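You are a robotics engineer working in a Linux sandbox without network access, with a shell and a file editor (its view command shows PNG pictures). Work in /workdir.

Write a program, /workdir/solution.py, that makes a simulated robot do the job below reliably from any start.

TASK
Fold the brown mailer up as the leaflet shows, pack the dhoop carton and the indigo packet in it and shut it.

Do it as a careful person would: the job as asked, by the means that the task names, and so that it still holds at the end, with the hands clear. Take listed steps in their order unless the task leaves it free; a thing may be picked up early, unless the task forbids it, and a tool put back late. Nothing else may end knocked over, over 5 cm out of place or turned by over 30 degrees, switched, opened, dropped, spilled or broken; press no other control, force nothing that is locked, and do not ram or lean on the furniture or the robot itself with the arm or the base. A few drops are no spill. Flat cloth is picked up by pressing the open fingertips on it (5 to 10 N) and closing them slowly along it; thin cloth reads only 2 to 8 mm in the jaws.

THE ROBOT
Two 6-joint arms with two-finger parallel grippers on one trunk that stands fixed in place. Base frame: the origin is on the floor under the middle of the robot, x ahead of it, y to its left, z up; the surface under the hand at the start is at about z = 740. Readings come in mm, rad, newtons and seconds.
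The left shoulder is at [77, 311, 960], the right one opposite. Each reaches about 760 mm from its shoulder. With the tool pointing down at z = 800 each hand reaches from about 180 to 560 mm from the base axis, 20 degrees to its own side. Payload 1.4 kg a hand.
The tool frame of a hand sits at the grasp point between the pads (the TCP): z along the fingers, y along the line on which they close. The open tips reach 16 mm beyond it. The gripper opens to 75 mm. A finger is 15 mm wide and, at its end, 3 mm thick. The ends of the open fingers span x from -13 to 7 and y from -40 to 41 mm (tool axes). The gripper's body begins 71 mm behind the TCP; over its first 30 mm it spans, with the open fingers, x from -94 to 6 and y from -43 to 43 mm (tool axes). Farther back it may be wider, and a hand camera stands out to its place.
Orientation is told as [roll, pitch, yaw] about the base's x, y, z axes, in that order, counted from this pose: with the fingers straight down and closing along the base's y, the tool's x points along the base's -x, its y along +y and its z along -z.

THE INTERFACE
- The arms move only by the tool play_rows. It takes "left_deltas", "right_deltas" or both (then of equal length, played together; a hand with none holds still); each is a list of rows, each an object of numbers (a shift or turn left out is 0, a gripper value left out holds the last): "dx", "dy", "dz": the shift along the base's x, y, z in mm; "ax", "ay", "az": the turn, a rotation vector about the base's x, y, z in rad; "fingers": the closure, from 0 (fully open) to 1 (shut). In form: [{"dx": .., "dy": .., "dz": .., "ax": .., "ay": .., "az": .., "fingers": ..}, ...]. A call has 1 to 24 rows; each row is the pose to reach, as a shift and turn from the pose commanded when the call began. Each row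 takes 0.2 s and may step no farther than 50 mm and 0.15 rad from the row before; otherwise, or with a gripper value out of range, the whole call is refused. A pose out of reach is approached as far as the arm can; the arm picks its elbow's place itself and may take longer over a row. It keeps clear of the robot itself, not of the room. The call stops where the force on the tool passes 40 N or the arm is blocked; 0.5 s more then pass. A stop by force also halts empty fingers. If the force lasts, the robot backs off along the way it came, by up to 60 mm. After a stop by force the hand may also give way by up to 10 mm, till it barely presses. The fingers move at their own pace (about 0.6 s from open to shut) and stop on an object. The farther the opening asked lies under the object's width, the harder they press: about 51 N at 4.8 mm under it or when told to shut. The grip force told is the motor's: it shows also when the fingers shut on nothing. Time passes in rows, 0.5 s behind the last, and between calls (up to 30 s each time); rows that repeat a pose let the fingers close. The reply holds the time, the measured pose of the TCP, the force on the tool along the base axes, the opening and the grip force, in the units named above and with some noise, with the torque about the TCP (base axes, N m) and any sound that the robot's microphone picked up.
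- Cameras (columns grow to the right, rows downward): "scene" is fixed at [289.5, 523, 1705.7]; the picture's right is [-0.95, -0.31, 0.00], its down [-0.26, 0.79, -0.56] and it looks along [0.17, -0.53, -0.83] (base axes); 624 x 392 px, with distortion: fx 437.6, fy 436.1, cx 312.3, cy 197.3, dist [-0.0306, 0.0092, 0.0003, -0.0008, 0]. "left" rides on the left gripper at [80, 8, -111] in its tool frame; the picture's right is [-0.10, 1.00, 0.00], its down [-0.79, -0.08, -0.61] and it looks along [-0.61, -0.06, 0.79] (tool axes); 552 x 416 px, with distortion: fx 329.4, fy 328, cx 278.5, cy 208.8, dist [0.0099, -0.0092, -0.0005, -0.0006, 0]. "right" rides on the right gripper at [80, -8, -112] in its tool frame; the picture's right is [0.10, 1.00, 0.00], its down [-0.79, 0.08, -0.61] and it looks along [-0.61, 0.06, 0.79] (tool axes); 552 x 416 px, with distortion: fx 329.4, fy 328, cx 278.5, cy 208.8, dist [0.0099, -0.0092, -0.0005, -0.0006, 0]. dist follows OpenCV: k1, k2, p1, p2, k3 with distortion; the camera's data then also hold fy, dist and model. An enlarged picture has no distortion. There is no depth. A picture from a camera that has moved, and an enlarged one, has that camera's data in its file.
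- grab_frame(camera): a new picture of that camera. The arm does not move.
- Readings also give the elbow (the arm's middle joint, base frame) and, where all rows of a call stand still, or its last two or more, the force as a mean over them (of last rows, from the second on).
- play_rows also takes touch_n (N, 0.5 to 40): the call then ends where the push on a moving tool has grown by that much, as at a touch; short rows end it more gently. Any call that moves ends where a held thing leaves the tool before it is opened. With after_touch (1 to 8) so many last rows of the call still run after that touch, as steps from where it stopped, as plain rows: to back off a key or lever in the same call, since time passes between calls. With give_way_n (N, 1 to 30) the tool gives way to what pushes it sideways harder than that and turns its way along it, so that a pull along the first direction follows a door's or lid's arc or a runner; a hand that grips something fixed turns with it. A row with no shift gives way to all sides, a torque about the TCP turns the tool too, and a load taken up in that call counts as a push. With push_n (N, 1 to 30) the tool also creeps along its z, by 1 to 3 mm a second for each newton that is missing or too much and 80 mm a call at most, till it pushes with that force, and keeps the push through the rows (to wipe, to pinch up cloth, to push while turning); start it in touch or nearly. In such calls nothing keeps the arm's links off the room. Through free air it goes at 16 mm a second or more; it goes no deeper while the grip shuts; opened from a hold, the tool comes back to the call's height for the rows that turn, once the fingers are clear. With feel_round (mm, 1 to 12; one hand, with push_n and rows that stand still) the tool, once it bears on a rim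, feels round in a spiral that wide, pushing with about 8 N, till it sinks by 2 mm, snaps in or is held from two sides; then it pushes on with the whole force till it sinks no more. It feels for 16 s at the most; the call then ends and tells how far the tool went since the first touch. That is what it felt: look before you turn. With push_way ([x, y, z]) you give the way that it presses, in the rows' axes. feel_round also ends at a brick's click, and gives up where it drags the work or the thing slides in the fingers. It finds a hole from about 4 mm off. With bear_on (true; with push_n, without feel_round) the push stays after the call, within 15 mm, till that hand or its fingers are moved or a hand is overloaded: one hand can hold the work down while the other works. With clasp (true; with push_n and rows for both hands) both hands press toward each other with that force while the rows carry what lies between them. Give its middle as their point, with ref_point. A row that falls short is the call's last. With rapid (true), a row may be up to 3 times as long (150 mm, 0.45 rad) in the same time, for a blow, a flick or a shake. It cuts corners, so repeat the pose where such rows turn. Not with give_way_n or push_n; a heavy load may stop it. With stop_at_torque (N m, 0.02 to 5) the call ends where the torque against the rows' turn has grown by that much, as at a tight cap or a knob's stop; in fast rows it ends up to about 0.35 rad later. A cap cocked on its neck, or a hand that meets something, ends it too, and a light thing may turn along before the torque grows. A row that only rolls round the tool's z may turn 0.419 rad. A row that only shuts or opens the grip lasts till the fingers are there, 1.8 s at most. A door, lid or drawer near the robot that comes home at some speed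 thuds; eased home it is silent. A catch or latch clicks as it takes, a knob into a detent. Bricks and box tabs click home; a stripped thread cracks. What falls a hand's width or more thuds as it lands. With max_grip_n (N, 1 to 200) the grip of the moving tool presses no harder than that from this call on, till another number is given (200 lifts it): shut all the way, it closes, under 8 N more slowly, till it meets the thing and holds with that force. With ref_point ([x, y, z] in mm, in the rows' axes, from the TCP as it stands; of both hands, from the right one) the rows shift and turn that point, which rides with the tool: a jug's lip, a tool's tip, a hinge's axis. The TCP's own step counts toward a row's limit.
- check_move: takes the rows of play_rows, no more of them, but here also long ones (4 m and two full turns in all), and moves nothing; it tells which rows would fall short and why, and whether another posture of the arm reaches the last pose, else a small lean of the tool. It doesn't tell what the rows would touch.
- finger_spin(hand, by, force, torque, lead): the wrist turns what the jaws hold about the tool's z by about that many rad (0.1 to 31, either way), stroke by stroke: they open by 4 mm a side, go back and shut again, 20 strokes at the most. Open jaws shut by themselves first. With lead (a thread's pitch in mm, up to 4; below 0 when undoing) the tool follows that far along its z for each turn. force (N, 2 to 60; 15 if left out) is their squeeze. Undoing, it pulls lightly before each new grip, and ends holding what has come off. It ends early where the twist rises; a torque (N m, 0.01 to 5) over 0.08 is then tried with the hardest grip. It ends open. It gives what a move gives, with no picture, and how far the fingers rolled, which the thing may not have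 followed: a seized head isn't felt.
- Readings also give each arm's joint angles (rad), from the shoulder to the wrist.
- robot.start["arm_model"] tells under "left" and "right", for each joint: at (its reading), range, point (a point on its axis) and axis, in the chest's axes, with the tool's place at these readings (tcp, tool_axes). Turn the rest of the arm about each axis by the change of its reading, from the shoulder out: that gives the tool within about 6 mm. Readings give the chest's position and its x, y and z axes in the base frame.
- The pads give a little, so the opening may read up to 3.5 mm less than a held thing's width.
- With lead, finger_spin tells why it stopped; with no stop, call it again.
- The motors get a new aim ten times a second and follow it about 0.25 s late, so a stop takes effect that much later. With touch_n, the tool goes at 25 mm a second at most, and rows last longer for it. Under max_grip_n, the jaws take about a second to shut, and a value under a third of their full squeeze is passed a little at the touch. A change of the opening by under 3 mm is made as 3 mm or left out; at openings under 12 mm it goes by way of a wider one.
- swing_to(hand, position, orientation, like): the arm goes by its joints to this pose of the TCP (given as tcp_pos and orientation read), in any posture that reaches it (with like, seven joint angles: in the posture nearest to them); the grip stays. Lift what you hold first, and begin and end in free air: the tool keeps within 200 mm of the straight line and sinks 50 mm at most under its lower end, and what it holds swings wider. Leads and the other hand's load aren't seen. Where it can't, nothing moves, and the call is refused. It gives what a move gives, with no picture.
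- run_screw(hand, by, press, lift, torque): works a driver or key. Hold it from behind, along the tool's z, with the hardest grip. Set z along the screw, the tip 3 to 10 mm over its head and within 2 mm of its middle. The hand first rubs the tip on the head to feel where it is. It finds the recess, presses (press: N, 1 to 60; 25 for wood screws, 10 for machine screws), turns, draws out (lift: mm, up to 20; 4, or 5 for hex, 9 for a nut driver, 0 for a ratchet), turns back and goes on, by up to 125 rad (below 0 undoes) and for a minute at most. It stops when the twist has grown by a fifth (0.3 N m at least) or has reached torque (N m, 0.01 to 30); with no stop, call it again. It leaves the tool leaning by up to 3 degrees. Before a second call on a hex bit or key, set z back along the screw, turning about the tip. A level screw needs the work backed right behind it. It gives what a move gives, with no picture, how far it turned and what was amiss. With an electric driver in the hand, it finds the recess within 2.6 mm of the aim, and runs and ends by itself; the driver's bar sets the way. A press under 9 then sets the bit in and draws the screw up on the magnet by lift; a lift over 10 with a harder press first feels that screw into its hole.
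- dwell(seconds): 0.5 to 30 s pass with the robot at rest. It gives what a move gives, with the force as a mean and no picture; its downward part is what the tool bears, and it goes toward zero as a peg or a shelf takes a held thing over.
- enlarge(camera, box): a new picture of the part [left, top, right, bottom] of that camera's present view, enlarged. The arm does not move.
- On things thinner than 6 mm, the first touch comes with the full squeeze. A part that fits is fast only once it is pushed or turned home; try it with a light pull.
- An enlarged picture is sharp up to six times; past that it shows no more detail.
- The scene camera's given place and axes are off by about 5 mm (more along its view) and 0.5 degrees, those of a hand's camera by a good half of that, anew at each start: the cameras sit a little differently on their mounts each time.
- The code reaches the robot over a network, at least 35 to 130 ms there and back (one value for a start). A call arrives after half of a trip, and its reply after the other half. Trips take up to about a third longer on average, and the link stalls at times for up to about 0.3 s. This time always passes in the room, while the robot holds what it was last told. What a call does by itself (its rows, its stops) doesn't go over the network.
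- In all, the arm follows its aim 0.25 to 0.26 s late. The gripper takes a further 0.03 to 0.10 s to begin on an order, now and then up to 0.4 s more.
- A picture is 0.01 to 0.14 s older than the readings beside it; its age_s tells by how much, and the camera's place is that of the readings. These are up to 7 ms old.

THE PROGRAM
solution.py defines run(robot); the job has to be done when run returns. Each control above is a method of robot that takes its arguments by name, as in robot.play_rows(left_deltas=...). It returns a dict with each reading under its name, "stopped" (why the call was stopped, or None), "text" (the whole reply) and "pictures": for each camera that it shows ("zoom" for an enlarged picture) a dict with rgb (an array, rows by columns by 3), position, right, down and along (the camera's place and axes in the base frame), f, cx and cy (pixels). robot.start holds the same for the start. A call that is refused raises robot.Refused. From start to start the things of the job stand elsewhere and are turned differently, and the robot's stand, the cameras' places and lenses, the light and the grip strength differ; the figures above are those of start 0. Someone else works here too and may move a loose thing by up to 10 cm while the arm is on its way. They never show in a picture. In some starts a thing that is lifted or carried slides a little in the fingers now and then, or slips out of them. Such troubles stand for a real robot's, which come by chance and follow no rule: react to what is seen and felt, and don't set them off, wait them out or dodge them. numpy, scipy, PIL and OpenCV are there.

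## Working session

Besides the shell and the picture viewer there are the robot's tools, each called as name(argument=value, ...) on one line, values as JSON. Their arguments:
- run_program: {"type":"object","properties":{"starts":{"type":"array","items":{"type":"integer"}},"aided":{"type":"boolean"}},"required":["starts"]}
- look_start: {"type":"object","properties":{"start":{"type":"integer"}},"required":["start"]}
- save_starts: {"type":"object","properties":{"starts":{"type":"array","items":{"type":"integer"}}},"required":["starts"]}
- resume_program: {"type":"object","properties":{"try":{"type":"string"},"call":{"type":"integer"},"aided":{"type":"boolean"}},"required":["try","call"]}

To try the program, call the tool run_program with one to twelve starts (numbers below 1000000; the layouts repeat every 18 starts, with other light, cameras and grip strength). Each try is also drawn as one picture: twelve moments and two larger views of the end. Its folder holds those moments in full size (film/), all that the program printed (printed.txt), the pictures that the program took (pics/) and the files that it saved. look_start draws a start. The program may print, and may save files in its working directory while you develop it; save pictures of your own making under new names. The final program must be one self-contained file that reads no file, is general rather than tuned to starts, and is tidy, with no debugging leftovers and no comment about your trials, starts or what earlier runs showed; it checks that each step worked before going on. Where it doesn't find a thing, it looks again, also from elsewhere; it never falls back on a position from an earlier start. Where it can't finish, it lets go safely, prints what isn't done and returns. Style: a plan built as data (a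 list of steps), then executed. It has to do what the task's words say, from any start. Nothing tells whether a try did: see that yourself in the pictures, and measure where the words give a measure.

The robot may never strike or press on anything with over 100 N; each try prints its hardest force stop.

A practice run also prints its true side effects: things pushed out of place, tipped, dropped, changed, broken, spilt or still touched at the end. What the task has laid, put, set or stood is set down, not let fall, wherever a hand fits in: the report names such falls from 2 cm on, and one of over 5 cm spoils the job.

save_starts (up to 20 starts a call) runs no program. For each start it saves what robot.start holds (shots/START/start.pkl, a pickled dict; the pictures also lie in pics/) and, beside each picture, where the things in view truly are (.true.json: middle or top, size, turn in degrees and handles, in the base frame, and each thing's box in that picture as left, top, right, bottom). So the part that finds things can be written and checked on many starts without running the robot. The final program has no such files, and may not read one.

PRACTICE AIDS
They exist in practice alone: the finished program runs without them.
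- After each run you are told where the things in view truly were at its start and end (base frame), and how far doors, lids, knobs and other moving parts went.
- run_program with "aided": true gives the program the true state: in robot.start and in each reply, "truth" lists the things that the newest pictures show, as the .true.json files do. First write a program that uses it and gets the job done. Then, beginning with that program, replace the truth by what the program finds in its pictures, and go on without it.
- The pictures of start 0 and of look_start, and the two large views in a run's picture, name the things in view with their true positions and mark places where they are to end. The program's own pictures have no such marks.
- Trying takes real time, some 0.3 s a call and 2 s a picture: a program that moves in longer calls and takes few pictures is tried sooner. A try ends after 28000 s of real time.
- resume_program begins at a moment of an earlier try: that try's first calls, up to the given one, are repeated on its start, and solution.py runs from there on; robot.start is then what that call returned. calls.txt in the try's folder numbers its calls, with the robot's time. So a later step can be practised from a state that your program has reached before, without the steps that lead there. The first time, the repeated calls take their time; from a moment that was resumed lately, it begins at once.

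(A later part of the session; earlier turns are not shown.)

run_program(starts=[150,151,152,153,154,155,156,157,158,159,160,161], aided=true)

```text
start 150: the program ran to its end; ended at 817 s after 422 calls; force stops 0; side effects: none; picture: runs/132_start150/film.png
truly, at the start (base frame, mm): brown mailer middle [378.0, -69.0, 741.0], turned -117.0 degrees; dhoop carton middle [303.0, 172.0, 749.0], turned 167.0 degrees; brown mailer inside top [381.0, -71.0, 743.0], turned -117.0 degrees; indigo packet middle [615.0, -457.0, 751.0], turned -168.0 degrees; brown mailer front wall middle [298.0, -29.0, 741.0], turned to 0.0 degrees (shut 90.0, open 0.0); brown mailer left front ear middle [351.0, 73.0, 741.0], turned to -0.0 degrees (shut 90.0, open 0.0); brown mailer left outer wall middle [434.0, 44.0, 741.0], turned to -0.0 degrees (shut 90.0, open 0.0); brown mailer right front ear middle [248.0, -133.0, 741.0], turned to -0.0 degrees (shut 90.0, open 0.0); brown mailer left wall top middle [450.0, 76.0, 741.0], turned to 0.0 degrees (shut 90.0, open 0.0); brown mailer left inner wall middle [466.0, 107.0, 741.0], turned to 0.0 degrees (shut 90.0, open 0.0); brown mailer right outer wall middle [322.0, -182.0, 741.0], turned to -0.0 degrees (shut 90.0, open 0.0); brown mailer back wall middle [458.0, -109.0, 741.0], turned to -0.0 degrees (shut 90.0, open 0.0); brown mailer left back ear middle [508.0, -5.0, 741.0], turned to 0.0 degrees (shut 90.0, open 0.0); brown mailer right wall top middle [306.0, -214.0, 741.0], turned to 0.0 degrees (shut 90.0, open 0.0); brown mailer right back ear middle [405.0, -211.0, 741.0], turned to 0.0 degrees (shut 90.0, open 0.0); brown mailer right inner wall middle [290.0, -245.0, 741.0], turned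 to 0.0 degrees (shut 90.0, open 0.0)
truly, at the end (base frame, mm): brown mailer middle [454.0, -6.0, 741.0], turned -83.0 degrees; brown mailer left wall top middle [444.0, 84.0, 807.0], turned to 86.9 degrees (shut 90.0, open 0.0); brown mailer right wall top middle [465.0, -96.0, 807.0], turned to 88.8 degrees (shut 90.0, open 0.0); brown mailer right lid wing middle [464.0, -82.0, 781.0], turned to 103.1 degrees (shut 90.0, open 0.0); brown mailer left lid wing middle [447.0, 70.0, 781.0], turned to 103.3 degrees (shut 90.0, open 0.0); brown mailer lid middle [455.0, -6.0, 804.0], turned to 91.3 degrees (shut 90.0, open 0.0); brown mailer right front ear middle [433.0, -99.0, 773.0], turned to 89.5 degrees (shut 90.0, open 0.0); brown mailer right inner wall middle [464.0, -92.0, 775.0], turned to 90.6 degrees (shut 90.0, open 0.0); brown mailer left inner wall middle [444.0, 80.0, 775.0], turned to 92.4 degrees (shut 90.0, open 0.0); brown mailer left outer wall middle [444.0, 87.0, 774.0], turned to 89.6 degrees (shut 90.0, open 0.0); brown mailer right outer wall middle [465.0, -99.0, 774.0], turned to 89.6 degrees (shut 90.0, open 0.0); brown mailer left front ear middle [412.0, 80.0, 773.0], turned to 89.5 degrees (shut 90.0, open 0.0); brown mailer front wall middle [398.0, -12.0, 774.0], turned to 89.3 degrees (shut 90.0, open 0.0); brown mailer tuck flap middle [401.0, -12.0, 773.0], turned to 88.3 degrees (shut 90.0, open 0.0); brown mailer back wall middle [510.0, 0.0, 774.0], turned to 91.1 degrees (shut 90.0, open 0.0); mailer leaflet middle [781.0, -21.0, 873.0], turned -94.0 degrees
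truly, parts that move: brown mailer front wall turns from 90 (shut) to 0 (open) degrees: 0 at the start, -1.1 to 139.5 on the way, 89.3 at the end; brown mailer left front ear turns from 90 (shut) to 0 (open) degrees: -0 at the start, -6.7 to 144.5 on the way, 89.5 at the end; brown mailer left outer wall turns from 90 (shut) to 0 (open) degrees: -0 at the start, -4.6 to 90.5 on the way, 89.6 at the end; brown mailer right front ear turns from 90 (shut) to 0 (open) degrees: -0 at the start, -6.7 to 145.3 on the way, 89.5 at the end; brown mailer left wall top turns from 90 (shut) to 0 (open) degrees: 0 at the start, -1 to 93.3 on the way, 86.9 at the end; brown mailer left inner wall turns from 90 (shut) to 0 (open) degrees: 0 at the start, 0 to 109.4 on the way, 92.4 at the end; brown mailer right outer wall turns from 90 (shut) to 0 (open) degrees: -0 at the start, -4.7 to 90.4 on the way, 89.6 at the end; brown mailer back wall turns from 90 (shut) to 0 (open) degrees: -0 at the start, -0 to 143.5 on the way, 91.1 at the end

start 151: the program ran to its end; ended at 779 s after 403 calls; force stops 0; side effects: none; picture: runs/132_start151/film.png
truly, at the start (base frame, mm): brown mailer middle [373.0, -28.0, 741.0], turned -92.0 degrees; dhoop carton middle [501.0, 294.0, 749.0], turned 176.0 degrees; brown mailer inside top [377.0, -28.0, 743.0], turned -92.0 degrees; indigo packet middle [449.0, -332.0, 751.0], turned 78.0 degrees; brown mailer left front ear middle [289.0, 90.0, 741.0], turned to -0.0 degrees (shut 90.0, open 0.0); brown mailer left outer wall middle [377.0, 98.0, 741.0], turned to -0.0 degrees (shut 90.0, open 0.0); brown mailer left wall top middle [378.0, 134.0, 741.0], turned to 0.0 degrees (shut 90.0, open 0.0); brown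 mailer left inner wall middle [379.0, 169.0, 741.0], turned to 0.0 degrees (shut 90.0, open 0.0); brown mailer front wall middle [284.0, -25.0, 741.0], turned to 0.0 degrees (shut 90.0, open 0.0); brown mailer right front ear middle [281.0, -140.0, 741.0], turned to -0.0 degrees (shut 90.0, open 0.0); brown mailer left back ear middle [464.0, 84.0, 741.0], turned to 0.0 degrees (shut 90.0, open 0.0); brown mailer right outer wall middle [369.0, -154.0, 741.0], turned to -0.0 degrees (shut 90.0, open 0.0); brown mailer right wall top middle [368.0, -190.0, 741.0], turned to 0.0 degrees (shut 90.0, open 0.0); brown mailer right inner wall middle [366.0, -225.0, 741.0], turned to 0.0 degrees (shut 90.0, open 0.0); brown mailer back wall middle [462.0, -31.0, 741.0], turned to -0.0 degrees (shut 90.0, open 0.0); brown mailer right back ear middle [457.0, -146.0, 741.0], turned to 0.0 degrees (shut 90.0, open 0.0)
truly, at the end (base frame, mm): brown mailer middle [450.0, -2.0, 741.0], turned -84.0 degrees; brown mailer left wall top middle [441.0, 88.0, 807.0], turned to 88.6 degrees (shut 90.0, open 0.0); brown mailer right wall top middle [459.0, -92.0, 807.0], turned to 88.9 degrees (shut 90.0, open 0.0); brown mailer left lid wing middle [443.0, 74.0, 781.0], turned to 103.3 degrees (shut 90.0, open 0.0); brown mailer right lid wing middle [459.0, -78.0, 781.0], turned to 103.1 degrees (shut 90.0, open 0.0); brown mailer right front ear middle [428.0, -95.0, 773.0], turned to 89.5 degrees (shut 90.0, open 0.0); brown mailer lid middle [450.0, -2.0, 804.0], turned to 91.3 degrees (shut 90.0, open 0.0); brown mailer left outer wall middle [440.0, 91.0, 774.0], turned to 89.6 degrees (shut 90.0, open 0.0); brown mailer left inner wall middle [441.0, 84.0, 775.0], turned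 to 90.8 degrees (shut 90.0, open 0.0); brown mailer left front ear middle [409.0, 85.0, 773.0], turned to 89.5 degrees (shut 90.0, open 0.0); brown mailer right inner wall middle [459.0, -88.0, 775.0], turned to 90.5 degrees (shut 90.0, open 0.0); brown mailer right outer wall middle [459.0, -95.0, 774.0], turned to 89.6 degrees (shut 90.0, open 0.0); brown mailer front wall middle [393.0, -8.0, 774.0], turned to 89.3 degrees (shut 90.0, open 0.0); brown mailer tuck flap middle [396.0, -7.0, 773.0], turned to 88.3 degrees (shut 90.0, open 0.0); brown mailer back wall middle [506.0, 4.0, 774.0], turned to 91.1 degrees (shut 90.0, open 0.0); mailer leaflet middle [771.0, 61.0, 873.0], turned -92.0 degrees
truly, parts that move: brown mailer left front ear turns from 90 (shut) to 0 (open) degrees: -0 at the start, -5.6 to 144.7 on the way, 89.5 at the end; brown mailer left outer wall turns from 90 (shut) to 0 (open) degrees: -0 at the start, -4.7 to 90.5 on the way, 89.6 at the end; brown mailer left wall top turns from 90 (shut) to 0 (open) degrees: 0 at the start, -0.4 to 94.8 on the way, 88.6 at the end; brown mailer left inner wall turns from 90 (shut) to 0 (open) degrees: 0 at the start, 0 to 108.1 on the way, 90.8 at the end; brown mailer front wall turns from 90 (shut) to 0 (open) degrees: 0 at the start, -1.1 to 138.7 on the way, 89.3 at the end; brown mailer right front ear turns from 90 (shut) to 0 (open) degrees: -0 at the start, -5.6 to 145.4 on the way, 89.5 at the end; brown mailer left back ear turns from 90 (shut) to 0 (open) degrees: 0 at the start, -14.1 to 144.6 on the way, 89.5 at the end; brown mailer right outer wall turns from 90 (shut) to 0 (open) degrees: -0 at the start, -4.7 to 90.4 on the way, 89.6 at the end

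start 152: the program ran to its end; ended at 786 s after 396 calls; force stops 0; side effects: none; picture: runs/132_start152/film.png
truly, at the start (base frame, mm): brown mailer middle [393.0, 162.0, 741.0], turned -66.0 degrees; dhoop carton middle [454.0, 437.0, 749.0], turned -128.0 degrees; brown mailer inside top [396.0, 163.0, 743.0], turned -66.0 degrees; indigo packet middle [619.0, -247.0, 751.0], turned -129.0 degrees; brown mailer left inner wall middle [312.0, 342.0, 741.0], turned to 0.0 degrees (shut 90.0, open 0.0); brown mailer left wall top middle [326.0, 309.0, 741.0], turned to 0.0 degrees (shut 90.0, open 0.0); brown mailer left outer wall middle [341.0, 277.0, 741.0], turned to -0.0 degrees (shut 90.0, open 0.0); brown mailer left front ear middle [265.0, 231.0, 741.0], turned to -0.0 degrees (shut 90.0, open 0.0); brown mailer left back ear middle [425.0, 303.0, 741.0], turned to 0.0 degrees (shut 90.0, open 0.0); yellow t-shirt middle [494.0, -710.0, 742.0], its own corners (two of the hem, then the upper outer ends) [[289.0, -861.0, 742.0], [290.0, -560.0, 743.0], [596.0, -480.0, 743.0], [596.0, -941.0, 743.0]], the middle of its top edge [675.0, -710.0, 742.0], 100% lying open; brown mailer left lid wing middle [510.0, 331.0, 741.0], turned to 0.0 degrees (shut 90.0, open 0.0)
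truly, at the end (base frame, mm): brown mailer middle [452.0, -4.0, 741.0], turned -82.0 degrees; brown mailer left wall top middle [439.0, 86.0, 807.0], turned to 88.3 degrees (shut 90.0, open 0.0); brown mailer right wall top middle [464.0, -93.0, 807.0], turned to 89.0 degrees (shut 90.0, open 0.0); brown mailer left lid wing middle [443.0, 72.0, 781.0], turned to 103.3 degrees (shut 90.0, open 0.0); brown mailer left inner wall middle [440.0, 82.0, 775.0], turned to 91.1 degrees (shut 90.0, open 0.0); brown mailer left outer wall middle [439.0, 89.0, 774.0], turned to 89.6 degrees (shut 90.0, open 0.0); brown mailer right lid wing middle [463.0, -79.0, 781.0], turned to 103.1 degrees (shut 90.0, open 0.0); brown mailer lid middle [452.0, -3.0, 804.0], turned to 91.4 degrees (shut 90.0, open 0.0); brown mailer left front ear middle [408.0, 82.0, 773.0], turned to 89.5 degrees (shut 90.0, open 0.0); brown mailer right front ear middle [432.0, -97.0, 773.0], turned to 89.5 degrees (shut 90.0, open 0.0); brown mailer right inner wall middle [463.0, -89.0, 775.0], turned to 90.4 degrees (shut 90.0, open 0.0); brown mailer right outer wall middle [464.0, -96.0, 774.0], turned to 89.6 degrees (shut 90.0, open 0.0); brown mailer front wall middle [395.0, -11.0, 774.0], turned to 89.3 degrees (shut 90.0, open 0.0); brown mailer tuck flap middle [398.0, -11.0, 773.0], turned to 88.2 degrees (shut 90.0, open 0.0); brown mailer back wall middle [507.0, 4.0, 774.0], turned to 91.0 degrees (shut 90.0, open 0.0); mailer leaflet middle [837.0, 177.0, 873.0], turned -92.0 degrees
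truly, parts that move: brown mailer left inner wall turns from 90 (shut) to 0 (open) degrees: 0 at the start, 0 to 105.4 on the way, 91.1 at the end; brown mailer left wall top turns from 90 (shut) to 0 (open) degrees: 0 at the start, -0.6 to 90.3 on the way, 88.3 at the end; brown mailer left outer wall turns from 90 (shut) to 0 (open) degrees: -0 at the start, -5.5 to 90.4 on the way, 89.6 at the end; brown mailer left front ear turns from 90 (shut) to 0 (open) degrees: -0 at the start, -6.3 to 144.7 on the way, 89.5 at the end; brown mailer left back ear turns from 90 (shut) to 0 (open) degrees: 0 at the start, -15.2 to 144.8 on the way, 89.5 at the end; brown mailer left lid wing turns from 90 (shut) to 0 (open) degrees: 0 at the start, -3.6 to 172 on the way, 103.3 at the end; brown mailer front wall turns from 90 (shut) to 0 (open) degrees: 0 at the start, -1.3 to 139.1 on the way, 89.3 at the end; brown mailer right front ear turns from 90 (shut) to 0 (open) degrees: -0 at the start, -6.3 to 145 on the way, 89.5 at the end

start 153: the program ran to its end; ended at 859 s after 427 calls; force stops 0; side effects: none; picture: runs/132_start153/film.png
truly, at the start (base frame, mm): brown mailer middle [350.0, 30.0, 741.0], turned -109.0 degrees; dhoop carton middle [233.0, 365.0, 749.0], turned 153.0 degrees; brown mailer inside top [354.0, 29.0, 743.0], turned -109.0 degrees; indigo packet middle [222.0, -254.0, 751.0], turned 40.0 degrees; brown mailer right wall top middle [297.0, -123.0, 741.0], turned to 0.0 degrees (shut 90.0, open 0.0); brown mailer right outer wall middle [308.0, -89.0, 741.0], turned to -0.0 degrees (shut 90.0, open 0.0); brown mailer right inner wall middle [285.0, -156.0, 741.0], turned to 0.0 degrees (shut 90.0, open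 0.0); brown mailer left front ear middle [305.0, 168.0, 741.0], turned to -0.0 degrees (shut 90.0, open 0.0); brown mailer right back ear middle [395.0, -107.0, 741.0], turned to 0.0 degrees (shut 90.0, open 0.0); brown mailer right front ear middle [229.0, -50.0, 741.0], turned to -0.0 degrees (shut 90.0, open 0.0); brown mailer left outer wall middle [391.0, 149.0, 741.0], turned to -0.0 degrees (shut 90.0, open 0.0); brown mailer front wall middle [266.0, 59.0, 741.0], turned to 0.0 degrees (shut 90.0, open 0.0); brown mailer left wall top middle [403.0, 183.0, 741.0], turned to 0.0 degrees (shut 90.0, open 0.0); brown mailer left inner wall middle [415.0, 216.0, 741.0], turned to 0.0 degrees (shut 90.0, open 0.0); brown mailer back wall middle [434.0, 1.0, 741.0], turned to -0.0 degrees (shut 90.0, open 0.0); brown mailer right lid wing middle [482.0, -128.0, 741.0], turned to 0.0 degrees (shut 90.0, open 0.0)
truly, at the end (base frame, mm): brown mailer middle [457.0, -7.0, 741.0], turned -82.0 degrees; brown mailer left wall top middle [444.0, 82.0, 807.0], turned to 88.5 degrees (shut 90.0, open 0.0); brown mailer right wall top middle [469.0, -97.0, 807.0], turned to 89.1 degrees (shut 90.0, open 0.0); brown mailer left lid wing middle [447.0, 69.0, 781.0], turned to 103.3 degrees (shut 90.0, open 0.0); brown mailer right lid wing middle [468.0, -83.0, 781.0], turned to 103.1 degrees (shut 90.0, open 0.0); brown mailer lid middle [457.0, -7.0, 804.0], turned to 91.3 degrees (shut 90.0, open 0.0); brown mailer left outer wall middle [443.0, 85.0, 774.0], turned to 89.6 degrees (shut 90.0, open 0.0); brown mailer left inner wall middle [444.0, 78.0, 775.0], turned to 90.9 degrees (shut 90.0, open 0.0); brown mailer right front ear middle [438.0, -101.0, 773.0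], turned to 89.5 degrees (shut 90.0, open 0.0); brown mailer right inner wall middle [469.0, -93.0, 775.0], turned to 90.3 degrees (shut 90.0, open 0.0); brown mailer right outer wall middle [470.0, -100.0, 774.0], turned to 89.6 degrees (shut 90.0, open 0.0); brown mailer front wall middle [400.0, -15.0, 774.0], turned to 89.2 degrees (shut 90.0, open 0.0); brown mailer tuck flap middle [403.0, -15.0, 773.0], turned to 88.3 degrees (shut 90.0, open 0.0); brown mailer back wall middle [512.0, 0.0, 774.0], turned to 91.1 degrees (shut 90.0, open 0.0); mailer leaflet middle [743.0, -83.0, 873.0], turned -89.0 degrees
truly, parts that move: brown mailer right wall top turns from 90 (shut) to 0 (open) degrees: 0 at the start, 0 to 90.4 on the way, 89.1 at the end; brown mailer right outer wall turns from 90 (shut) to 0 (open) degrees: -0 at the start, -4.5 to 90.4 on the way, 89.6 at the end; brown mailer right inner wall turns from 90 (shut) to 0 (open) degrees: 0 at the start, 0 to 107.2 on the way, 90.3 at the end; brown mailer left front ear turns from 90 (shut) to 0 (open) degrees: -0 at the start, -5.9 to 144.9 on the way, 89.5 at the end; brown mailer right back ear turns from 90 (shut) to 0 (open) degrees: 0 at the start, -10.4 to 144.5 on the way, 89.5 at the end; brown mailer right front ear turns from 90 (shut) to 0 (open) degrees: -0 at the start, -5.9 to 145.5 on the way, 89.5 at the end; brown mailer left outer wall turns from 90 (shut) to 0 (open) degrees: -0 at the start, -4.5 to 90.4 on the way, 89.6 at the end; brown mailer front wall turns from 90 (shut) to 0 (open) degrees: 0 at the start, -1.3 to 138.9 on the way, 89.2 at the end

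start 154: the program ran to its end; ended at 824 s after 425 calls; force stops 0; side effects: none; picture: runs/132_start154/film.png
truly, at the start (base frame, mm): brown mailer middle [333.0, -95.0, 741.0], turned -120.0 degrees; dhoop carton middle [526.0, 168.0, 749.0], turned -130.0 degrees; brown mailer inside top [337.0, -97.0, 743.0], turned -120.0 degrees; indigo packet middle [453.0, -432.0, 751.0], turned 76.0 degrees; brown mailer right inner wall middle [235.0, -266.0, 741.0], turned to 0.0 degrees (shut 90.0, open 0.0); brown mailer right wall top middle [252.0, -236.0, 741.0], turned to 0.0 degrees (shut 90.0, open 0.0); brown mailer right back ear middle [352.0, -239.0, 741.0], turned to 0.0 degrees (shut 90.0, open 0.0); brown mailer right outer wall middle [270.0, -205.0, 741.0], turned to -0.0 degrees (shut 90.0, open 0.0); brown mailer right lid wing middle [433.0, -276.0, 741.0], turned to 0.0 degrees (shut 90.0, open 0.0); brown mailer left inner wall middle [432.0, 75.0, 741.0], turned to 0.0 degrees (shut 90.0, open 0.0); brown mailer left front ear middle [315.0, 48.0, 741.0], turned to -0.0 degrees (shut 90.0, open 0.0); brown mailer left wall top middle [414.0, 45.0, 741.0], turned to 0.0 degrees (shut 90.0, open 0.0); brown mailer right front ear middle [200.0, -151.0, 741.0], turned to -0.0 degrees (shut 90.0, open 0.0)
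truly, at the end (base frame, mm): brown mailer middle [452.0, -3.0, 741.0], turned -84.0 degrees; brown mailer right wall top middle [462.0, -93.0, 807.0], turned to 89.3 degrees (shut 90.0, open 0.0); brown mailer left wall top middle [441.0, 86.0, 807.0], turned to 87.0 degrees (shut 90.0, open 0.0); brown mailer right lid wing middle [461.0, -79.0, 781.0], turned to 103.1 degrees (shut 90.0, open 0.0); brown mailer lid middle [452.0, -3.0, 804.0], turned to 91.3 degrees (shut 90.0, open 0.0); brown mailer left lid wing middle [444.0, 73.0, 781.0], turned to 103.3 degrees (shut 90.0, open 0.0); brown mailer right front ear middle [430.0, -96.0, 773.0], turned to 89.5 degrees (shut 90.0, open 0.0); brown mailer right inner wall middle [461.0, -89.0, 775.0], turned to 90.1 degrees (shut 90.0, open 0.0); brown mailer right outer wall middle [462.0, -96.0, 774.0], turned to 89.6 degrees (shut 90.0, open 0.0); brown mailer left inner wall middle [442.0, 82.0, 775.0], turned to 92.4 degrees (shut 90.0, open 0.0); brown mailer left outer wall middle [441.0, 90.0, 774.0], turned to 89.6 degrees (shut 90.0, open 0.0); brown mailer left front ear middle [410.0, 83.0, 773.0], turned to 89.5 degrees (shut 90.0, open 0.0); brown mailer front wall middle [395.0, -10.0, 774.0], turned to 89.3 degrees (shut 90.0, open 0.0); brown mailer tuck flap middle [398.0, -9.0, 773.0], turned to 88.3 degrees (shut 90.0, open 0.0); brown mailer back wall middle [507.0, 3.0, 774.0], turned to 91.1 degrees (shut 90.0, open 0.0); mailer leaflet middle [772.0, -6.0, 873.0], turned -90.0 degrees
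truly, parts that move: brown mailer right inner wall turns from 90 (shut) to 0 (open) degrees: 0 at the start, 0 to 110.8 on the way, 90.1 at the end; brown mailer right wall top turns from 90 (shut) to 0 (open) degrees: 0 at the start, 0 to 96.2 on the way, 89.3 at the end; brown mailer right back ear turns from 90 (shut) to 0 (open) degrees: 0 at the start, -12.4 to 144.8 on the way, 89.5 at the end; brown mailer right outer wall turns from 90 (shut) to 0 (open) degrees: -0 at the start, -6 to 90.4 on the way, 89.6 at the end; brown mailer right lid wing turns from 90 (shut) to 0 (open) degrees: 0 at the start, -1.5 to 172 on the way, 103.1 at the end; brown mailer left inner wall turns from 90 (shut) to 0 (open) degrees: 0 at the start, 0 to 107.8 on the way, 92.4 at the end; brown mailer left front ear turns from 90 (shut) to 0 (open) degrees: -0 at the start, -6.3 to 144.7 on the way, 89.5 at the end; brown mailer left wall top turns from 90 (shut) to 0 (open) degrees: 0 at the start, -0.1 to 93.6 on the way, 87 at the end

start 155: the program ran to its end; ended at 845 s after 433 calls; force stops 0; side effects: none; picture: runs/132_start155/film.png
truly, at the start (base frame, mm): brown mailer middle [275.0, -99.0, 741.0], turned -75.0 degrees; dhoop carton middle [391.0, 204.0, 749.0], turned -109.0 degrees; brown mailer inside top [278.0, -98.0, 743.0], turned -75.0 degrees; indigo packet middle [533.0, -332.0, 751.0], turned 0.0 degrees; brown mailer left outer wall middle [241.0, 22.0, 741.0], turned to -0.0 degrees (shut 90.0, open 0.0); brown mailer left wall top middle [232.0, 57.0, 741.0], turned to 0.0 degrees (shut 90.0, open 0.0); brown mailer left back ear middle [329.0, 35.0, 741.0], turned to 0.0 degrees (shut 90.0, open 0.0); brown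 mailer left inner wall middle [222.0, 91.0, 741.0], turned to 0.0 degrees (shut 90.0, open 0.0); brown mailer left front ear middle [160.0, -11.0, 741.0], turned to -0.0 degrees (shut 90.0, open 0.0); brown mailer back wall middle [361.0, -75.0, 741.0], turned to -0.0 degrees (shut 90.0, open 0.0); brown mailer left lid wing middle [417.0, 50.0, 741.0], turned to 0.0 degrees (shut 90.0, open 0.0); brown mailer front wall middle [189.0, -123.0, 741.0], turned to 0.0 degrees (shut 90.0, open 0.0); brown mailer lid middle [445.0, -52.0, 741.0], turned to -0.0 degrees (shut 90.0, open 0.0); brown mailer right back ear middle [389.0, -187.0, 741.0], turned to 0.0 degrees (shut 90.0, open 0.0); brown mailer right outer wall middle [308.0, -221.0, 741.0], turned to -0.0 degrees (shut 90.0, open 0.0); brown mailer tuck flap middle [525.0, -30.0, 741.0], turned to -0.0 degrees (shut 90.0, open 0.0)
truly, at the end (base frame, mm): brown mailer middle [457.0, -3.0, 741.0], turned -83.0 degrees; brown mailer left wall top middle [445.0, 87.0, 807.0], turned to 87.4 degrees (shut 90.0, open 0.0); brown mailer right wall top middle [468.0, -92.0, 807.0], turned to 89.5 degrees (shut 90.0, open 0.0); brown mailer left lid wing middle [448.0, 73.0, 781.0], turned to 103.3 degrees (shut 90.0, open 0.0); brown mailer right lid wing middle [467.0, -79.0, 781.0], turned to 103.1 degrees (shut 90.0, open 0.0); brown mailer left inner wall middle [446.0, 83.0, 775.0], turned to 92.0 degrees (shut 90.0, open 0.0); brown mailer left outer wall middle [445.0, 90.0, 774.0], turned to 89.6 degrees (shut 90.0, open 0.0); brown mailer lid middle [457.0, -3.0, 804.0], turned to 91.3 degrees (shut 90.0, open 0.0); brown mailer right front ear middle [436.0, -96.0, 773.0], turned to 89.5 degrees (shut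 90.0, open 0.0); brown mailer left front ear middle [414.0, 83.0, 773.0], turned to 89.5 degrees (shut 90.0, open 0.0); brown mailer right inner wall middle [467.0, -88.0, 775.0], turned to 89.9 degrees (shut 90.0, open 0.0); brown mailer right outer wall middle [468.0, -96.0, 774.0], turned to 89.6 degrees (shut 90.0, open 0.0); brown mailer front wall middle [400.0, -10.0, 774.0], turned to 89.3 degrees (shut 90.0, open 0.0); brown mailer tuck flap middle [403.0, -9.0, 773.0], turned to 88.3 degrees (shut 90.0, open 0.0); brown mailer back wall middle [512.0, 4.0, 774.0], turned to 91.1 degrees (shut 90.0, open 0.0); mailer leaflet middle [714.0, -17.0, 873.0], turned -82.0 degrees
truly, parts that move: brown mailer left outer wall turns from 90 (shut) to 0 (open) degrees: -0 at the start, -5.1 to 90.5 on the way, 89.6 at the end; brown mailer left wall top turns from 90 (shut) to 0 (open) degrees: 0 at the start, 0 to 90.7 on the way, 87.4 at the end; brown mailer left back ear turns from 90 (shut) to 0 (open) degrees: 0 at the start, -18.3 to 145.1 on the way, 89.5 at the end; brown mailer left inner wall turns from 90 (shut) to 0 (open) degrees: 0 at the start, 0 to 106.5 on the way, 92 at the end; brown mailer left front ear turns from 90 (shut) to 0 (open) degrees: -0 at the start, -6.2 to 144.8 on the way, 89.5 at the end; brown mailer back wall turns from 90 (shut) to 0 (open) degrees: -0 at the start, -0 to 144.4 on the way, 91.1 at the end; brown mailer left lid wing turns from 90 (shut) to 0 (open) degrees: 0 at the start, -6.4 to 172 on the way, 103.3 at the end; brown mailer front wall turns from 90 (shut) to 0 (open) degrees: 0 at the start, -1.6 to 139.1 on the way, 89.3 at the end

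start 156: the program ran to its end; ended at 860 s after 438 calls; force stops 0; side effects: none; picture: runs/132_start156/film.png
truly, at the start (base frame, mm): brown mailer middle [395.0, 157.0, 741.0], turned -59.0 degrees; dhoop carton middle [453.0, 440.0, 749.0], turned -148.0 degrees; brown mailer inside top [398.0, 159.0, 743.0], turned -59.0 degrees; indigo packet middle [617.0, -163.0, 751.0], turned -72.0 degrees; brown mailer left inner wall middle [293.0, 326.0, 741.0], turned to 0.0 degrees (shut 90.0, open 0.0); brown mailer left wall top middle [311.0, 296.0, 741.0], turned to 0.0 degrees (shut 90.0, open 0.0); brown mailer left outer wall middle [330.0, 265.0, 741.0], turned to -0.0 degrees (shut 90.0, open 0.0); brown mailer left back ear middle [410.0, 301.0, 741.0], turned to 0.0 degrees (shut 90.0, open 0.0); brown mailer left front ear middle [260.0, 211.0, 741.0], turned to -0.0 degrees (shut 90.0, open 0.0); brown mailer left lid wing middle [491.0, 339.0, 741.0], turned to 0.0 degrees (shut 90.0, open 0.0); yellow t-shirt middle [444.0, -760.0, 742.0], its own corners (two of the hem, then the upper outer ends) [[239.0, -911.0, 742.0], [240.0, -610.0, 743.0], [546.0, -530.0, 743.0], [546.0, -991.0, 743.0]], the middle of its top edge [625.0, -760.0, 742.0], 100% lying open
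truly, at the end (base frame, mm): brown mailer middle [454.0, -7.0, 741.0], turned -84.0 degrees; brown mailer left wall top middle [444.0, 83.0, 807.0], turned to 86.8 degrees (shut 90.0, open 0.0); brown mailer right wall top middle [464.0, -96.0, 807.0], turned to 89.2 degrees (shut 90.0, open 0.0); brown mailer left lid wing middle [447.0, 69.0, 781.0], turned to 103.3 degrees (shut 90.0, open 0.0); brown mailer right lid wing middle [464.0, -83.0, 781.0], turned to 103.1 degrees (shut 90.0, open 0.0); brown mailer lid middle [454.0, -7.0, 804.0], turned to 91.3 degrees (shut 90.0, open 0.0); brown mailer left inner wall middle [444.0, 79.0, 775.0], turned to 92.6 degrees (shut 90.0, open 0.0); brown mailer left outer wall middle [443.0, 86.0, 774.0], turned to 89.6 degrees (shut 90.0, open 0.0); brown mailer right front ear middle [432.0, -100.0, 773.0], turned to 89.5 degrees (shut 90.0, open 0.0); brown mailer left front ear middle [412.0, 79.0, 773.0], turned to 89.5 degrees (shut 90.0, open 0.0); brown mailer right inner wall middle [464.0, -93.0, 775.0], turned to 90.1 degrees (shut 90.0, open 0.0); brown mailer right outer wall middle [464.0, -100.0, 774.0], turned to 89.6 degrees (shut 90.0, open 0.0); brown mailer front wall middle [397.0, -13.0, 774.0], turned to 89.3 degrees (shut 90.0, open 0.0); brown mailer tuck flap middle [400.0, -13.0, 773.0], turned to 88.3 degrees (shut 90.0, open 0.0); brown mailer back wall middle [509.0, -1.0, 774.0], turned to 91.1 degrees (shut 90.0, open 0.0); mailer leaflet middle [785.0, 109.0, 873.0], turned -91.0 degrees
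truly, parts that move: brown mailer left inner wall turns from 90 (shut) to 0 (open) degrees: 0 at the start, 0 to 110.1 on the way, 92.6 at the end; brown mailer left wall top turns from 90 (shut) to 0 (open) degrees: 0 at the start, -0.1 to 92.8 on the way, 86.8 at the end; brown mailer left outer wall turns from 90 (shut) to 0 (open) degrees: -0 at the start, -5.5 to 90.5 on the way, 89.6 at the end; brown mailer left back ear turns from 90 (shut) to 0 (open) degrees: 0 at the start, -14.7 to 144.6 on the way, 89.5 at the end; brown mailer left front ear turns from 90 (shut) to 0 (open) degrees: -0 at the start, -6.7 to 144.7 on the way, 89.5 at the end; brown mailer left lid wing turns from 90 (shut) to 0 (open) degrees: 0 at the start, -2.7 to 172 on the way, 103.3 at the end; brown mailer front wall turns from 90 (shut) to 0 (open) degrees: 0 at the start, -1.2 to 139.6 on the way, 89.3 at the end; brown mailer right front ear turns from 90 (shut) to 0 (open) degrees: -0 at the start, -6.7 to 145.3 on the way, 89.5 at the end

start 157: the program ran to its end; ended at 869 s after 449 calls; force stops 0; side effects: none; picture: runs/132_start157/film.png
truly, at the start (base frame, mm): brown mailer middle [398.0, 63.0, 741.0], turned -79.0 degrees; dhoop carton middle [610.0, 297.0, 749.0], turned -57.0 degrees; brown mailer inside top [402.0, 63.0, 743.0], turned -79.0 degrees; indigo packet middle [539.0, -246.0, 751.0], turned -125.0 degrees; brown mailer right front ear middle [335.0, -67.0, 741.0], turned to -0.0 degrees (shut 90.0, open 0.0); brown mailer front wall middle [311.0, 45.0, 741.0], turned to 0.0 degrees (shut 90.0, open 0.0); brown mailer right outer wall middle [423.0, -61.0, 741.0], turned to -0.0 degrees (shut 90.0, open 0.0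); brown mailer right wall top middle [430.0, -96.0, 741.0], turned to 0.0 degrees (shut 90.0, open 0.0); brown mailer right inner wall middle [437.0, -131.0, 741.0], turned to 0.0 degrees (shut 90.0, open 0.0); brown mailer left inner wall middle [360.0, 256.0, 741.0], turned to 0.0 degrees (shut 90.0, open 0.0); brown mailer left front ear middle [290.0, 158.0, 741.0], turned to -0.0 degrees (shut 90.0, open 0.0); brown mailer right back ear middle [507.0, -33.0, 741.0], turned to 0.0 degrees (shut 90.0, open 0.0); brown mailer left wall top middle [367.0, 221.0, 741.0], turned to 0.0 degrees (shut 90.0, open 0.0); brown mailer back wall middle [486.0, 80.0, 741.0], turned to -0.0 degrees (shut 90.0, open 0.0); brown mailer left outer wall middle [374.0, 186.0, 741.0], turned to -0.0 degrees (shut 90.0, open 0.0); brown mailer left back ear middle [462.0, 193.0, 741.0], turned to 0.0 degrees (shut 90.0, open 0.0)
truly, at the end (base frame, mm): brown mailer middle [452.0, -4.0, 741.0], turned -81.0 degrees; brown mailer left wall top middle [439.0, 85.0, 807.0], turned to 87.9 degrees (shut 90.0, open 0.0); brown mailer right wall top middle [466.0, -93.0, 807.0], turned to 88.5 degrees (shut 90.0, open 0.0); brown mailer left lid wing middle [442.0, 72.0, 781.0], turned to 103.3 degrees (shut 90.0, open 0.0); brown mailer left inner wall middle [439.0, 81.0, 775.0], turned to 91.4 degrees (shut 90.0, open 0.0); brown mailer left outer wall middle [438.0, 89.0, 774.0], turned to 89.6 degrees (shut 90.0, open 0.0); brown mailer lid middle [453.0, -4.0, 804.0], turned to 91.3 degrees (shut 90.0, open 0.0); brown mailer right lid wing middle [465.0, -79.0, 781.0], turned to 103.1 degrees (shut 90.0, open 0.0); brown mailer left front ear middle [407.0, 80.0, 773.0], turned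 to 89.5 degrees (shut 90.0, open 0.0); brown mailer right front ear middle [435.0, -98.0, 773.0], turned to 89.5 degrees (shut 90.0, open 0.0); brown mailer right inner wall middle [466.0, -89.0, 775.0], turned to 90.9 degrees (shut 90.0, open 0.0); brown mailer right outer wall middle [467.0, -96.0, 774.0], turned to 89.6 degrees (shut 90.0, open 0.0); brown mailer front wall middle [396.0, -13.0, 774.0], turned to 89.3 degrees (shut 90.0, open 0.0); brown mailer tuck flap middle [399.0, -12.0, 773.0], turned to 88.3 degrees (shut 90.0, open 0.0); brown mailer back wall middle [508.0, 5.0, 774.0], turned to 91.1 degrees (shut 90.0, open 0.0); mailer leaflet middle [820.0, 130.0, 873.0], turned -85.0 degrees
truly, parts that move: brown mailer right front ear turns from 90 (shut) to 0 (open) degrees: -0 at the start, -6.7 to 144.9 on the way, 89.5 at the end; brown mailer front wall turns from 90 (shut) to 0 (open) degrees: 0 at the start, -1 to 139.4 on the way, 89.3 at the end; brown mailer right outer wall turns from 90 (shut) to 0 (open) degrees: -0 at the start, -5.2 to 90.5 on the way, 89.6 at the end; brown mailer right wall top turns from 90 (shut) to 0 (open) degrees: 0 at the start, -1.2 to 89.8 on the way, 88.5 at the end; brown mailer right inner wall turns from 90 (shut) to 0 (open) degrees: 0 at the start, 0 to 109.4 on the way, 90.9 at the end; brown mailer left inner wall turns from 90 (shut) to 0 (open) degrees: 0 at the start, 0 to 110.4 on the way, 91.4 at the end; brown mailer left front ear turns from 90 (shut) to 0 (open) degrees: -0 at the start, -6.7 to 144.9 on the way, 89.5 at the end; brown mailer right back ear turns from 90 (shut) to 0 (open) degrees: 0 at the start, -10.9 to 144.8 on the way, 89.5 at the end

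start 158: the program ran to its end; ended at 788 s after 397 calls; force stops 0; side effects: none; picture: runs/132_start158/film.png
truly, at the start (base frame, mm): brown mailer middle [315.0, 0.0, 741.0], turned -69.0 degrees; dhoop carton middle [534.0, 259.0, 749.0], turned -6.0 degrees; brown mailer inside top [319.0, 1.0, 743.0], turned -69.0 degrees; indigo packet middle [491.0, -297.0, 751.0], turned -77.0 degrees; yellow t-shirt middle [444.0, -810.0, 742.0], its own corners (two of the hem, then the upper outer ends) [[239.0, -961.0, 742.0], [240.0, -660.0, 743.0], [546.0, -580.0, 743.0], [546.0, -1041.0, 743.0]], the middle of its top edge [624.0, -810.0, 742.0], 100% lying open; brown mailer left inner wall middle [245.0, 184.0, 741.0], turned to 0.0 degrees (shut 90.0, open 0.0); brown mailer right inner wall middle [386.0, -184.0, 741.0], turned to 0.0 degrees (shut 90.0, open 0.0); brown mailer left lid wing middle [442.0, 162.0, 741.0], turned to 0.0 degrees (shut 90.0, open 0.0); brown mailer left wall top middle [257.0, 151.0, 741.0], turned to 0.0 degrees (shut 90.0, open 0.0); brown mailer left back ear middle [356.0, 139.0, 741.0], turned to 0.0 degrees (shut 90.0, open 0.0)
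truly, at the end (base frame, mm): brown mailer middle [452.0, -6.0, 741.0], turned -83.0 degrees; brown mailer left wall top middle [440.0, 83.0, 807.0], turned to 88.0 degrees (shut 90.0, open 0.0); brown mailer right wall top middle [463.0, -95.0, 807.0], turned to 88.9 degrees (shut 90.0, open 0.0); brown mailer left lid wing middle [443.0, 70.0, 781.0], turned to 103.3 degrees (shut 90.0, open 0.0); brown mailer right lid wing middle [463.0, -82.0, 781.0], turned to 103.1 degrees (shut 90.0, open 0.0); brown mailer lid middle [452.0, -6.0, 804.0], turned to 91.3 degrees (shut 90.0, open 0.0); brown mailer right front ear middle [432.0, -99.0, 773.0], turned to 89.5 degrees (shut 90.0, open 0.0); brown mailer left inner wall middle [441.0, 80.0, 775.0], turned to 91.3 degrees (shut 90.0, open 0.0); brown mailer left outer wall middle [440.0, 87.0, 774.0], turned to 89.6 degrees (shut 90.0, open 0.0); brown mailer left front ear middle [409.0, 79.0, 773.0], turned to 89.5 degrees (shut 90.0, open 0.0); brown mailer right inner wall middle [463.0, -92.0, 775.0], turned to 90.5 degrees (shut 90.0, open 0.0); brown mailer right outer wall middle [464.0, -99.0, 774.0], turned to 89.6 degrees (shut 90.0, open 0.0); brown mailer front wall middle [395.0, -13.0, 774.0], turned to 89.3 degrees (shut 90.0, open 0.0); brown mailer tuck flap middle [398.0, -13.0, 773.0], turned to 88.3 degrees (shut 90.0, open 0.0); brown mailer back wall middle [507.0, 1.0, 774.0], turned to 91.1 degrees (shut 90.0, open 0.0); mailer leaflet middle [769.0, -29.0, 873.0], turned -89.0 degrees
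truly, parts that move: brown mailer left inner wall turns from 90 (shut) to 0 (open) degrees: 0 at the start, 0 to 108.1 on the way, 91.3 at the end; brown mailer right inner wall turns from 90 (shut) to 0 (open) degrees: 0 at the start, 0 to 107.1 on the way, 90.5 at the end; brown mailer left lid wing turns from 90 (shut) to 0 (open) degrees: 0 at the start, -4.7 to 172 on the way, 103.3 at the end; brown mailer left wall top turns from 90 (shut) to 0 (open) degrees: 0 at the start, -0.4 to 90.5 on the way, 88 at the end; brown mailer left back ear turns from 90 (shut) to 0 (open) degrees: 0 at the start, -13.5 to 145.4 on the way, 89.5 at the end; brown mailer left outer wall turns from 90 (shut) to 0 (open) degrees: -0 at the start, -5.2 to 90.4 on the way, 89.6 at the end; brown mailer back wall turns from 90 (shut) to 0 (open) degrees: -0 at the start, -0.1 to 142.6 on the way, 91.1 at the end; brown mailer lid turns from 90 (shut) to 0 (open) degrees: -0 at the start, -72.3 to 91.3 on the way, 91.3 at the end

start 159: the program ran to its end; ended at 818 s after 406 calls; force stops 0; side effects: none; picture: runs/132_start159/film.png
truly, at the start (base frame, mm): brown mailer middle [327.0, 25.0, 741.0], turned -65.0 degrees; dhoop carton middle [308.0, 367.0, 749.0], turned 95.0 degrees; brown mailer inside top [331.0, 27.0, 743.0], turned -65.0 degrees; indigo packet middle [534.0, -221.0, 751.0], turned -108.0 degrees; brown mailer right front ear middle [295.0, -116.0, 741.0], turned to -0.0 degrees (shut 90.0, open 0.0); brown mailer right outer wall middle [380.0, -89.0, 741.0], turned to -0.0 degrees (shut 90.0, open 0.0); brown mailer front wall middle [247.0, -11.0, 741.0], turned to 0.0 degrees (shut 90.0, open 0.0); brown mailer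 right wall top middle [395.0, -122.0, 741.0], turned to 0.0 degrees (shut 90.0, open 0.0); brown mailer right inner wall middle [409.0, -154.0, 741.0], turned to 0.0 degrees (shut 90.0, open 0.0); brown mailer right back ear middle [455.0, -43.0, 741.0], turned to 0.0 degrees (shut 90.0, open 0.0); brown mailer back wall middle [408.0, 62.0, 741.0], turned to -0.0 degrees (shut 90.0, open 0.0); brown mailer left back ear middle [359.0, 166.0, 741.0], turned to 0.0 degrees (shut 90.0, open 0.0); brown mailer left wall top middle [260.0, 173.0, 741.0], turned to 0.0 degrees (shut 90.0, open 0.0); brown mailer left inner wall middle [245.0, 205.0, 741.0], turned to 0.0 degrees (shut 90.0, open 0.0); brown mailer left outer wall middle [275.0, 140.0, 741.0], turned to -0.0 degrees (shut 90.0, open 0.0); brown mailer left lid wing middle [444.0, 195.0, 741.0], turned to 0.0 degrees (shut 90.0, open 0.0)
truly, at the end (base frame, mm): brown mailer middle [452.0, -4.0, 741.0], turned -83.0 degrees; brown mailer left wall top middle [441.0, 86.0, 807.0], turned to 88.0 degrees (shut 90.0, open 0.0); brown mailer right wall top middle [463.0, -94.0, 807.0], turned to 88.6 degrees (shut 90.0, open 0.0); brown mailer right lid wing middle [462.0, -80.0, 781.0], turned to 103.1 degrees (shut 90.0, open 0.0); brown mailer left lid wing middle [444.0, 72.0, 781.0], turned to 103.3 degrees (shut 90.0, open 0.0); brown mailer right front ear middle [431.0, -97.0, 773.0], turned to 89.5 degrees (shut 90.0, open 0.0); brown mailer lid middle [452.0, -4.0, 804.0], turned to 91.3 degrees (shut 90.0, open 0.0); brown mailer right inner wall middle [462.0, -90.0, 775.0], turned to 90.8 degrees (shut 90.0, open 0.0); brown mailer left inner wall middle [442.0, 82.0, 775.0], turned to 91.3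 degrees (shut 90.0, open 0.0); brown mailer left outer wall middle [441.0, 89.0, 774.0], turned to 89.6 degrees (shut 90.0, open 0.0); brown mailer right outer wall middle [463.0, -97.0, 774.0], turned to 89.6 degrees (shut 90.0, open 0.0); brown mailer left front ear middle [410.0, 82.0, 773.0], turned to 89.5 degrees (shut 90.0, open 0.0); brown mailer front wall middle [395.0, -11.0, 774.0], turned to 89.3 degrees (shut 90.0, open 0.0); brown mailer tuck flap middle [398.0, -10.0, 773.0], turned to 88.3 degrees (shut 90.0, open 0.0); brown mailer back wall middle [507.0, 3.0, 774.0], turned to 91.1 degrees (shut 90.0, open 0.0); mailer leaflet middle [784.0, 35.0, 873.0], turned -89.0 degrees
truly, parts that move: brown mailer right front ear turns from 90 (shut) to 0 (open) degrees: -0 at the start, -5.7 to 145.2 on the way, 89.5 at the end; brown mailer right outer wall turns from 90 (shut) to 0 (open) degrees: -0 at the start, -4.7 to 90.4 on the way, 89.6 at the end; brown mailer front wall turns from 90 (shut) to 0 (open) degrees: 0 at the start, -1.2 to 138.7 on the way, 89.3 at the end; brown mailer right wall top turns from 90 (shut) to 0 (open) degrees: 0 at the start, 0 to 89.9 on the way, 88.6 at the end; brown mailer right inner wall turns from 90 (shut) to 0 (open) degrees: 0 at the start, 0 to 106.9 on the way, 90.8 at the end; brown mailer right back ear turns from 90 (shut) to 0 (open) degrees: 0 at the start, -12.1 to 144.4 on the way, 89.5 at the end; brown mailer back wall turns from 90 (shut) to 0 (open) degrees: -0 at the start, -0 to 142.9 on the way, 91.1 at the end; brown mailer left back ear turns from 90 (shut) to 0 (open) degrees: 0 at the start, -14.2 to 145 on the way, 89.5 at the end

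start 160: the program ran to its end; ended at 931 s after 479 calls; force stops 1, the hardest at 40 N; side effects: none; picture: runs/132_start160/film.png
truly, at the start (base frame, mm): brown mailer middle [361.0, -9.0, 741.0], turned -59.0 degrees; dhoop carton middle [348.0, 294.0, 749.0], turned -9.0 degrees; brown mailer inside top [364.0, -7.0, 743.0], turned -59.0 degrees; indigo packet middle [407.0, -253.0, 751.0], turned -74.0 degrees; brown mailer left wall top middle [277.0, 130.0, 741.0], turned to 0.0 degrees (shut 90.0, open 0.0); brown mailer left outer wall middle [296.0, 99.0, 741.0], turned to -0.0 degrees (shut 90.0, open 0.0); brown mailer left inner wall middle [259.0, 160.0, 741.0], turned to 0.0 degrees (shut 90.0, open 0.0); brown mailer left back ear middle [377.0, 135.0, 741.0], turned to 0.0 degrees (shut 90.0, open 0.0); brown mailer left front ear middle [227.0, 44.0, 741.0], turned to -0.0 degrees (shut 90.0, open 0.0); brown mailer left lid wing middle [458.0, 173.0, 741.0], turned to 0.0 degrees (shut 90.0, open 0.0); brown mailer back wall middle [437.0, 37.0, 741.0], turned to -0.0 degrees (shut 90.0, open 0.0); brown mailer front wall middle [285.0, -55.0, 741.0], turned to 0.0 degrees (shut 90.0, open 0.0); brown mailer lid middle [512.0, 82.0, 741.0], turned to -0.0 degrees (shut 90.0, open 0.0); brown mailer right back ear middle [496.0, -62.0, 741.0], turned to 0.0 degrees (shut 90.0, open 0.0); brown mailer right outer wall middle [426.0, -117.0, 741.0], turned to -0.0 degrees (shut 90.0, open 0.0); brown mailer tuck flap middle [584.0, 125.0, 741.0], turned to -0.0 degrees (shut 90.0, open 0.0)
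truly, at the end (base frame, mm): brown mailer middle [450.0, -9.0, 741.0], turned -83.0 degrees; brown mailer left wall top middle [439.0, 81.0, 807.0], turned to 88.1 degrees (shut 90.0, open 0.0); brown mailer right wall top middle [460.0, -98.0, 807.0], turned to 89.2 degrees (shut 90.0, open 0.0); brown mailer left lid wing middle [442.0, 67.0, 781.0], turned to 103.3 degrees (shut 90.0, open 0.0); brown mailer right lid wing middle [460.0, -85.0, 781.0], turned to 103.1 degrees (shut 90.0, open 0.0); brown mailer lid middle [450.0, -9.0, 804.0], turned to 91.4 degrees (shut 90.0, open 0.0); brown mailer right front ear middle [428.0, -102.0, 773.0], turned to 89.5 degrees (shut 90.0, open 0.0); brown mailer left outer wall middle [439.0, 84.0, 774.0], turned to 89.6 degrees (shut 90.0, open 0.0); brown mailer left inner wall middle [439.0, 77.0, 775.0], turned to 91.3 degrees (shut 90.0, open 0.0); brown mailer left front ear middle [407.0, 77.0, 773.0], turned to 89.5 degrees (shut 90.0, open 0.0); brown mailer right inner wall middle [460.0, -95.0, 775.0], turned to 90.2 degrees (shut 90.0, open 0.0); brown mailer right outer wall middle [460.0, -102.0, 774.0], turned to 89.6 degrees (shut 90.0, open 0.0); brown mailer front wall middle [393.0, -15.0, 774.0], turned to 89.3 degrees (shut 90.0, open 0.0); brown mailer tuck flap middle [396.0, -15.0, 773.0], turned to 88.2 degrees (shut 90.0, open 0.0); brown mailer back wall middle [505.0, -2.0, 774.0], turned to 91.0 degrees (shut 90.0, open 0.0); mailer leaflet middle [747.0, 16.0, 873.0], turned -91.0 degrees
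truly, parts that move: brown mailer left wall top turns from 90 (shut) to 0 (open) degrees: 0 at the start, -0.6 to 91 on the way, 88.1 at the end; brown mailer left outer wall turns from 90 (shut) to 0 (open) degrees: -0 at the start, -5.2 to 90.5 on the way, 89.6 at the end; brown mailer left inner wall turns from 90 (shut) to 0 (open) degrees: 0 at the start, 0 to 111.4 on the way, 91.3 at the end; brown mailer left back ear turns from 90 (shut) to 0 (open) degrees: 0 at the start, -16.1 to 144.7 on the way, 89.5 at the end; brown mailer left front ear turns from 90 (shut) to 0 (open) degrees: -0 at the start, -5.7 to 144.4 on the way, 89.5 at the end; brown mailer left lid wing turns from 90 (shut) to 0 (open) degrees: 0 at the start, -2.2 to 172 on the way, 103.3 at the end; brown mailer back wall turns from 90 (shut) to 0 (open) degrees: -0 at the start, -0.3 to 143.5 on the way, 91 at the end; brown mailer front wall turns from 90 (shut) to 0 (open) degrees: 0 at the start, -1.2 to 138.8 on the way, 89.3 at the end

start 161: the program ran to its end; ended at 876 s after 449 calls; force stops 0; side effects: none; picture: runs/132_start161/film.png
truly, at the start (base frame, mm): brown mailer middle [380.0, 66.0, 741.0], turned -121.0 degrees; dhoop carton middle [471.0, 373.0, 749.0], turned -153.0 degrees; brown mailer inside top [384.0, 64.0, 743.0], turned -121.0 degrees; indigo packet middle [461.0, -221.0, 751.0], turned 45.0 degrees; yellow t-shirt middle [494.0, -760.0, 742.0], its own corners (two of the hem, then the upper outer ends) [[289.0, -911.0, 742.0], [290.0, -610.0, 743.0], [596.0, -530.0, 743.0], [596.0, -991.0, 743.0]], the middle of its top edge [675.0, -760.0, 742.0], 100% lying open; brown mailer left front ear middle [365.0,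 210.0, 741.0], turned to -0.0 degrees (shut 90.0, open 0.0); brown mailer right lid wing middle [476.0, -116.0, 741.0], turned to 0.0 degrees (shut 90.0, open 0.0); brown mailer right inner wall middle [277.0, -102.0, 741.0], turned to 0.0 degrees (shut 90.0, open 0.0); brown mailer left inner wall middle [483.0, 234.0, 741.0], turned to 0.0 degrees (shut 90.0, open 0.0); brown mailer left wall top middle [465.0, 204.0, 741.0], turned to 0.0 degrees (shut 90.0, open 0.0)
truly, at the end (base frame, mm): brown mailer middle [441.0, -10.0, 741.0], turned -84.0 degrees; brown mailer left wall top middle [431.0, 80.0, 807.0], turned to 88.3 degrees (shut 90.0, open 0.0); brown mailer right wall top middle [450.0, -100.0, 807.0], turned to 88.9 degrees (shut 90.0, open 0.0); brown mailer left lid wing middle [434.0, 66.0, 781.0], turned to 103.3 degrees (shut 90.0, open 0.0); brown mailer right lid wing middle [450.0, -86.0, 781.0], turned to 103.1 degrees (shut 90.0, open 0.0); brown mailer lid middle [441.0, -10.0, 804.0], turned to 91.3 degrees (shut 90.0, open 0.0); brown mailer right front ear middle [419.0, -103.0, 773.0], turned to 89.5 degrees (shut 90.0, open 0.0); brown mailer left inner wall middle [432.0, 76.0, 775.0], turned to 91.1 degrees (shut 90.0, open 0.0); brown mailer left outer wall middle [431.0, 83.0, 774.0], turned to 89.6 degrees (shut 90.0, open 0.0); brown mailer right inner wall middle [450.0, -96.0, 775.0], turned to 90.5 degrees (shut 90.0, open 0.0); brown mailer right outer wall middle [451.0, -103.0, 774.0], turned to 89.6 degrees (shut 90.0, open 0.0); brown mailer left front ear middle [400.0, 76.0, 773.0], turned to 89.5 degrees (shut 90.0, open 0.0); brown mailer front wall middle [384.0, -16.0, 774.0], turned to 89.2 degrees (shut 90.0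, open 0.0); brown mailer tuck flap middle [387.0, -16.0, 773.0], turned to 88.3 degrees (shut 90.0, open 0.0); brown mailer back wall middle [497.0, -4.0, 774.0], turned to 91.1 degrees (shut 90.0, open 0.0); mailer leaflet middle [820.0, 31.0, 873.0], turned -95.0 degrees
truly, parts that move: brown mailer left front ear turns from 90 (shut) to 0 (open) degrees: -0 at the start, -5.9 to 144.9 on the way, 89.5 at the end; brown mailer right lid wing turns from 90 (shut) to 0 (open) degrees: 0 at the start, -1 to 172 on the way, 103.1 at the end; brown mailer right inner wall turns from 90 (shut) to 0 (open) degrees: 0 at the start, 0 to 110.6 on the way, 90.5 at the end; brown mailer left inner wall turns from 90 (shut) to 0 (open) degrees: 0 at the start, 0 to 107.7 on the way, 91.1 at the end; brown mailer left wall top turns from 90 (shut) to 0 (open) degrees: 0 at the start, 0 to 98 on the way, 88.3 at the end; brown mailer front wall turns from 90 (shut) to 0 (open) degrees: 0 at the start, -1.3 to 138.9 on the way, 89.2 at the end; brown mailer left outer wall turns from 90 (shut) to 0 (open) degrees: -0 at the start, -4.8 to 90.4 on the way, 89.6 at the end; brown mailer right front ear turns from 90 (shut) to 0 (open) degrees: -0 at the start, -5.9 to 145 on the way, 89.5 at the end
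```

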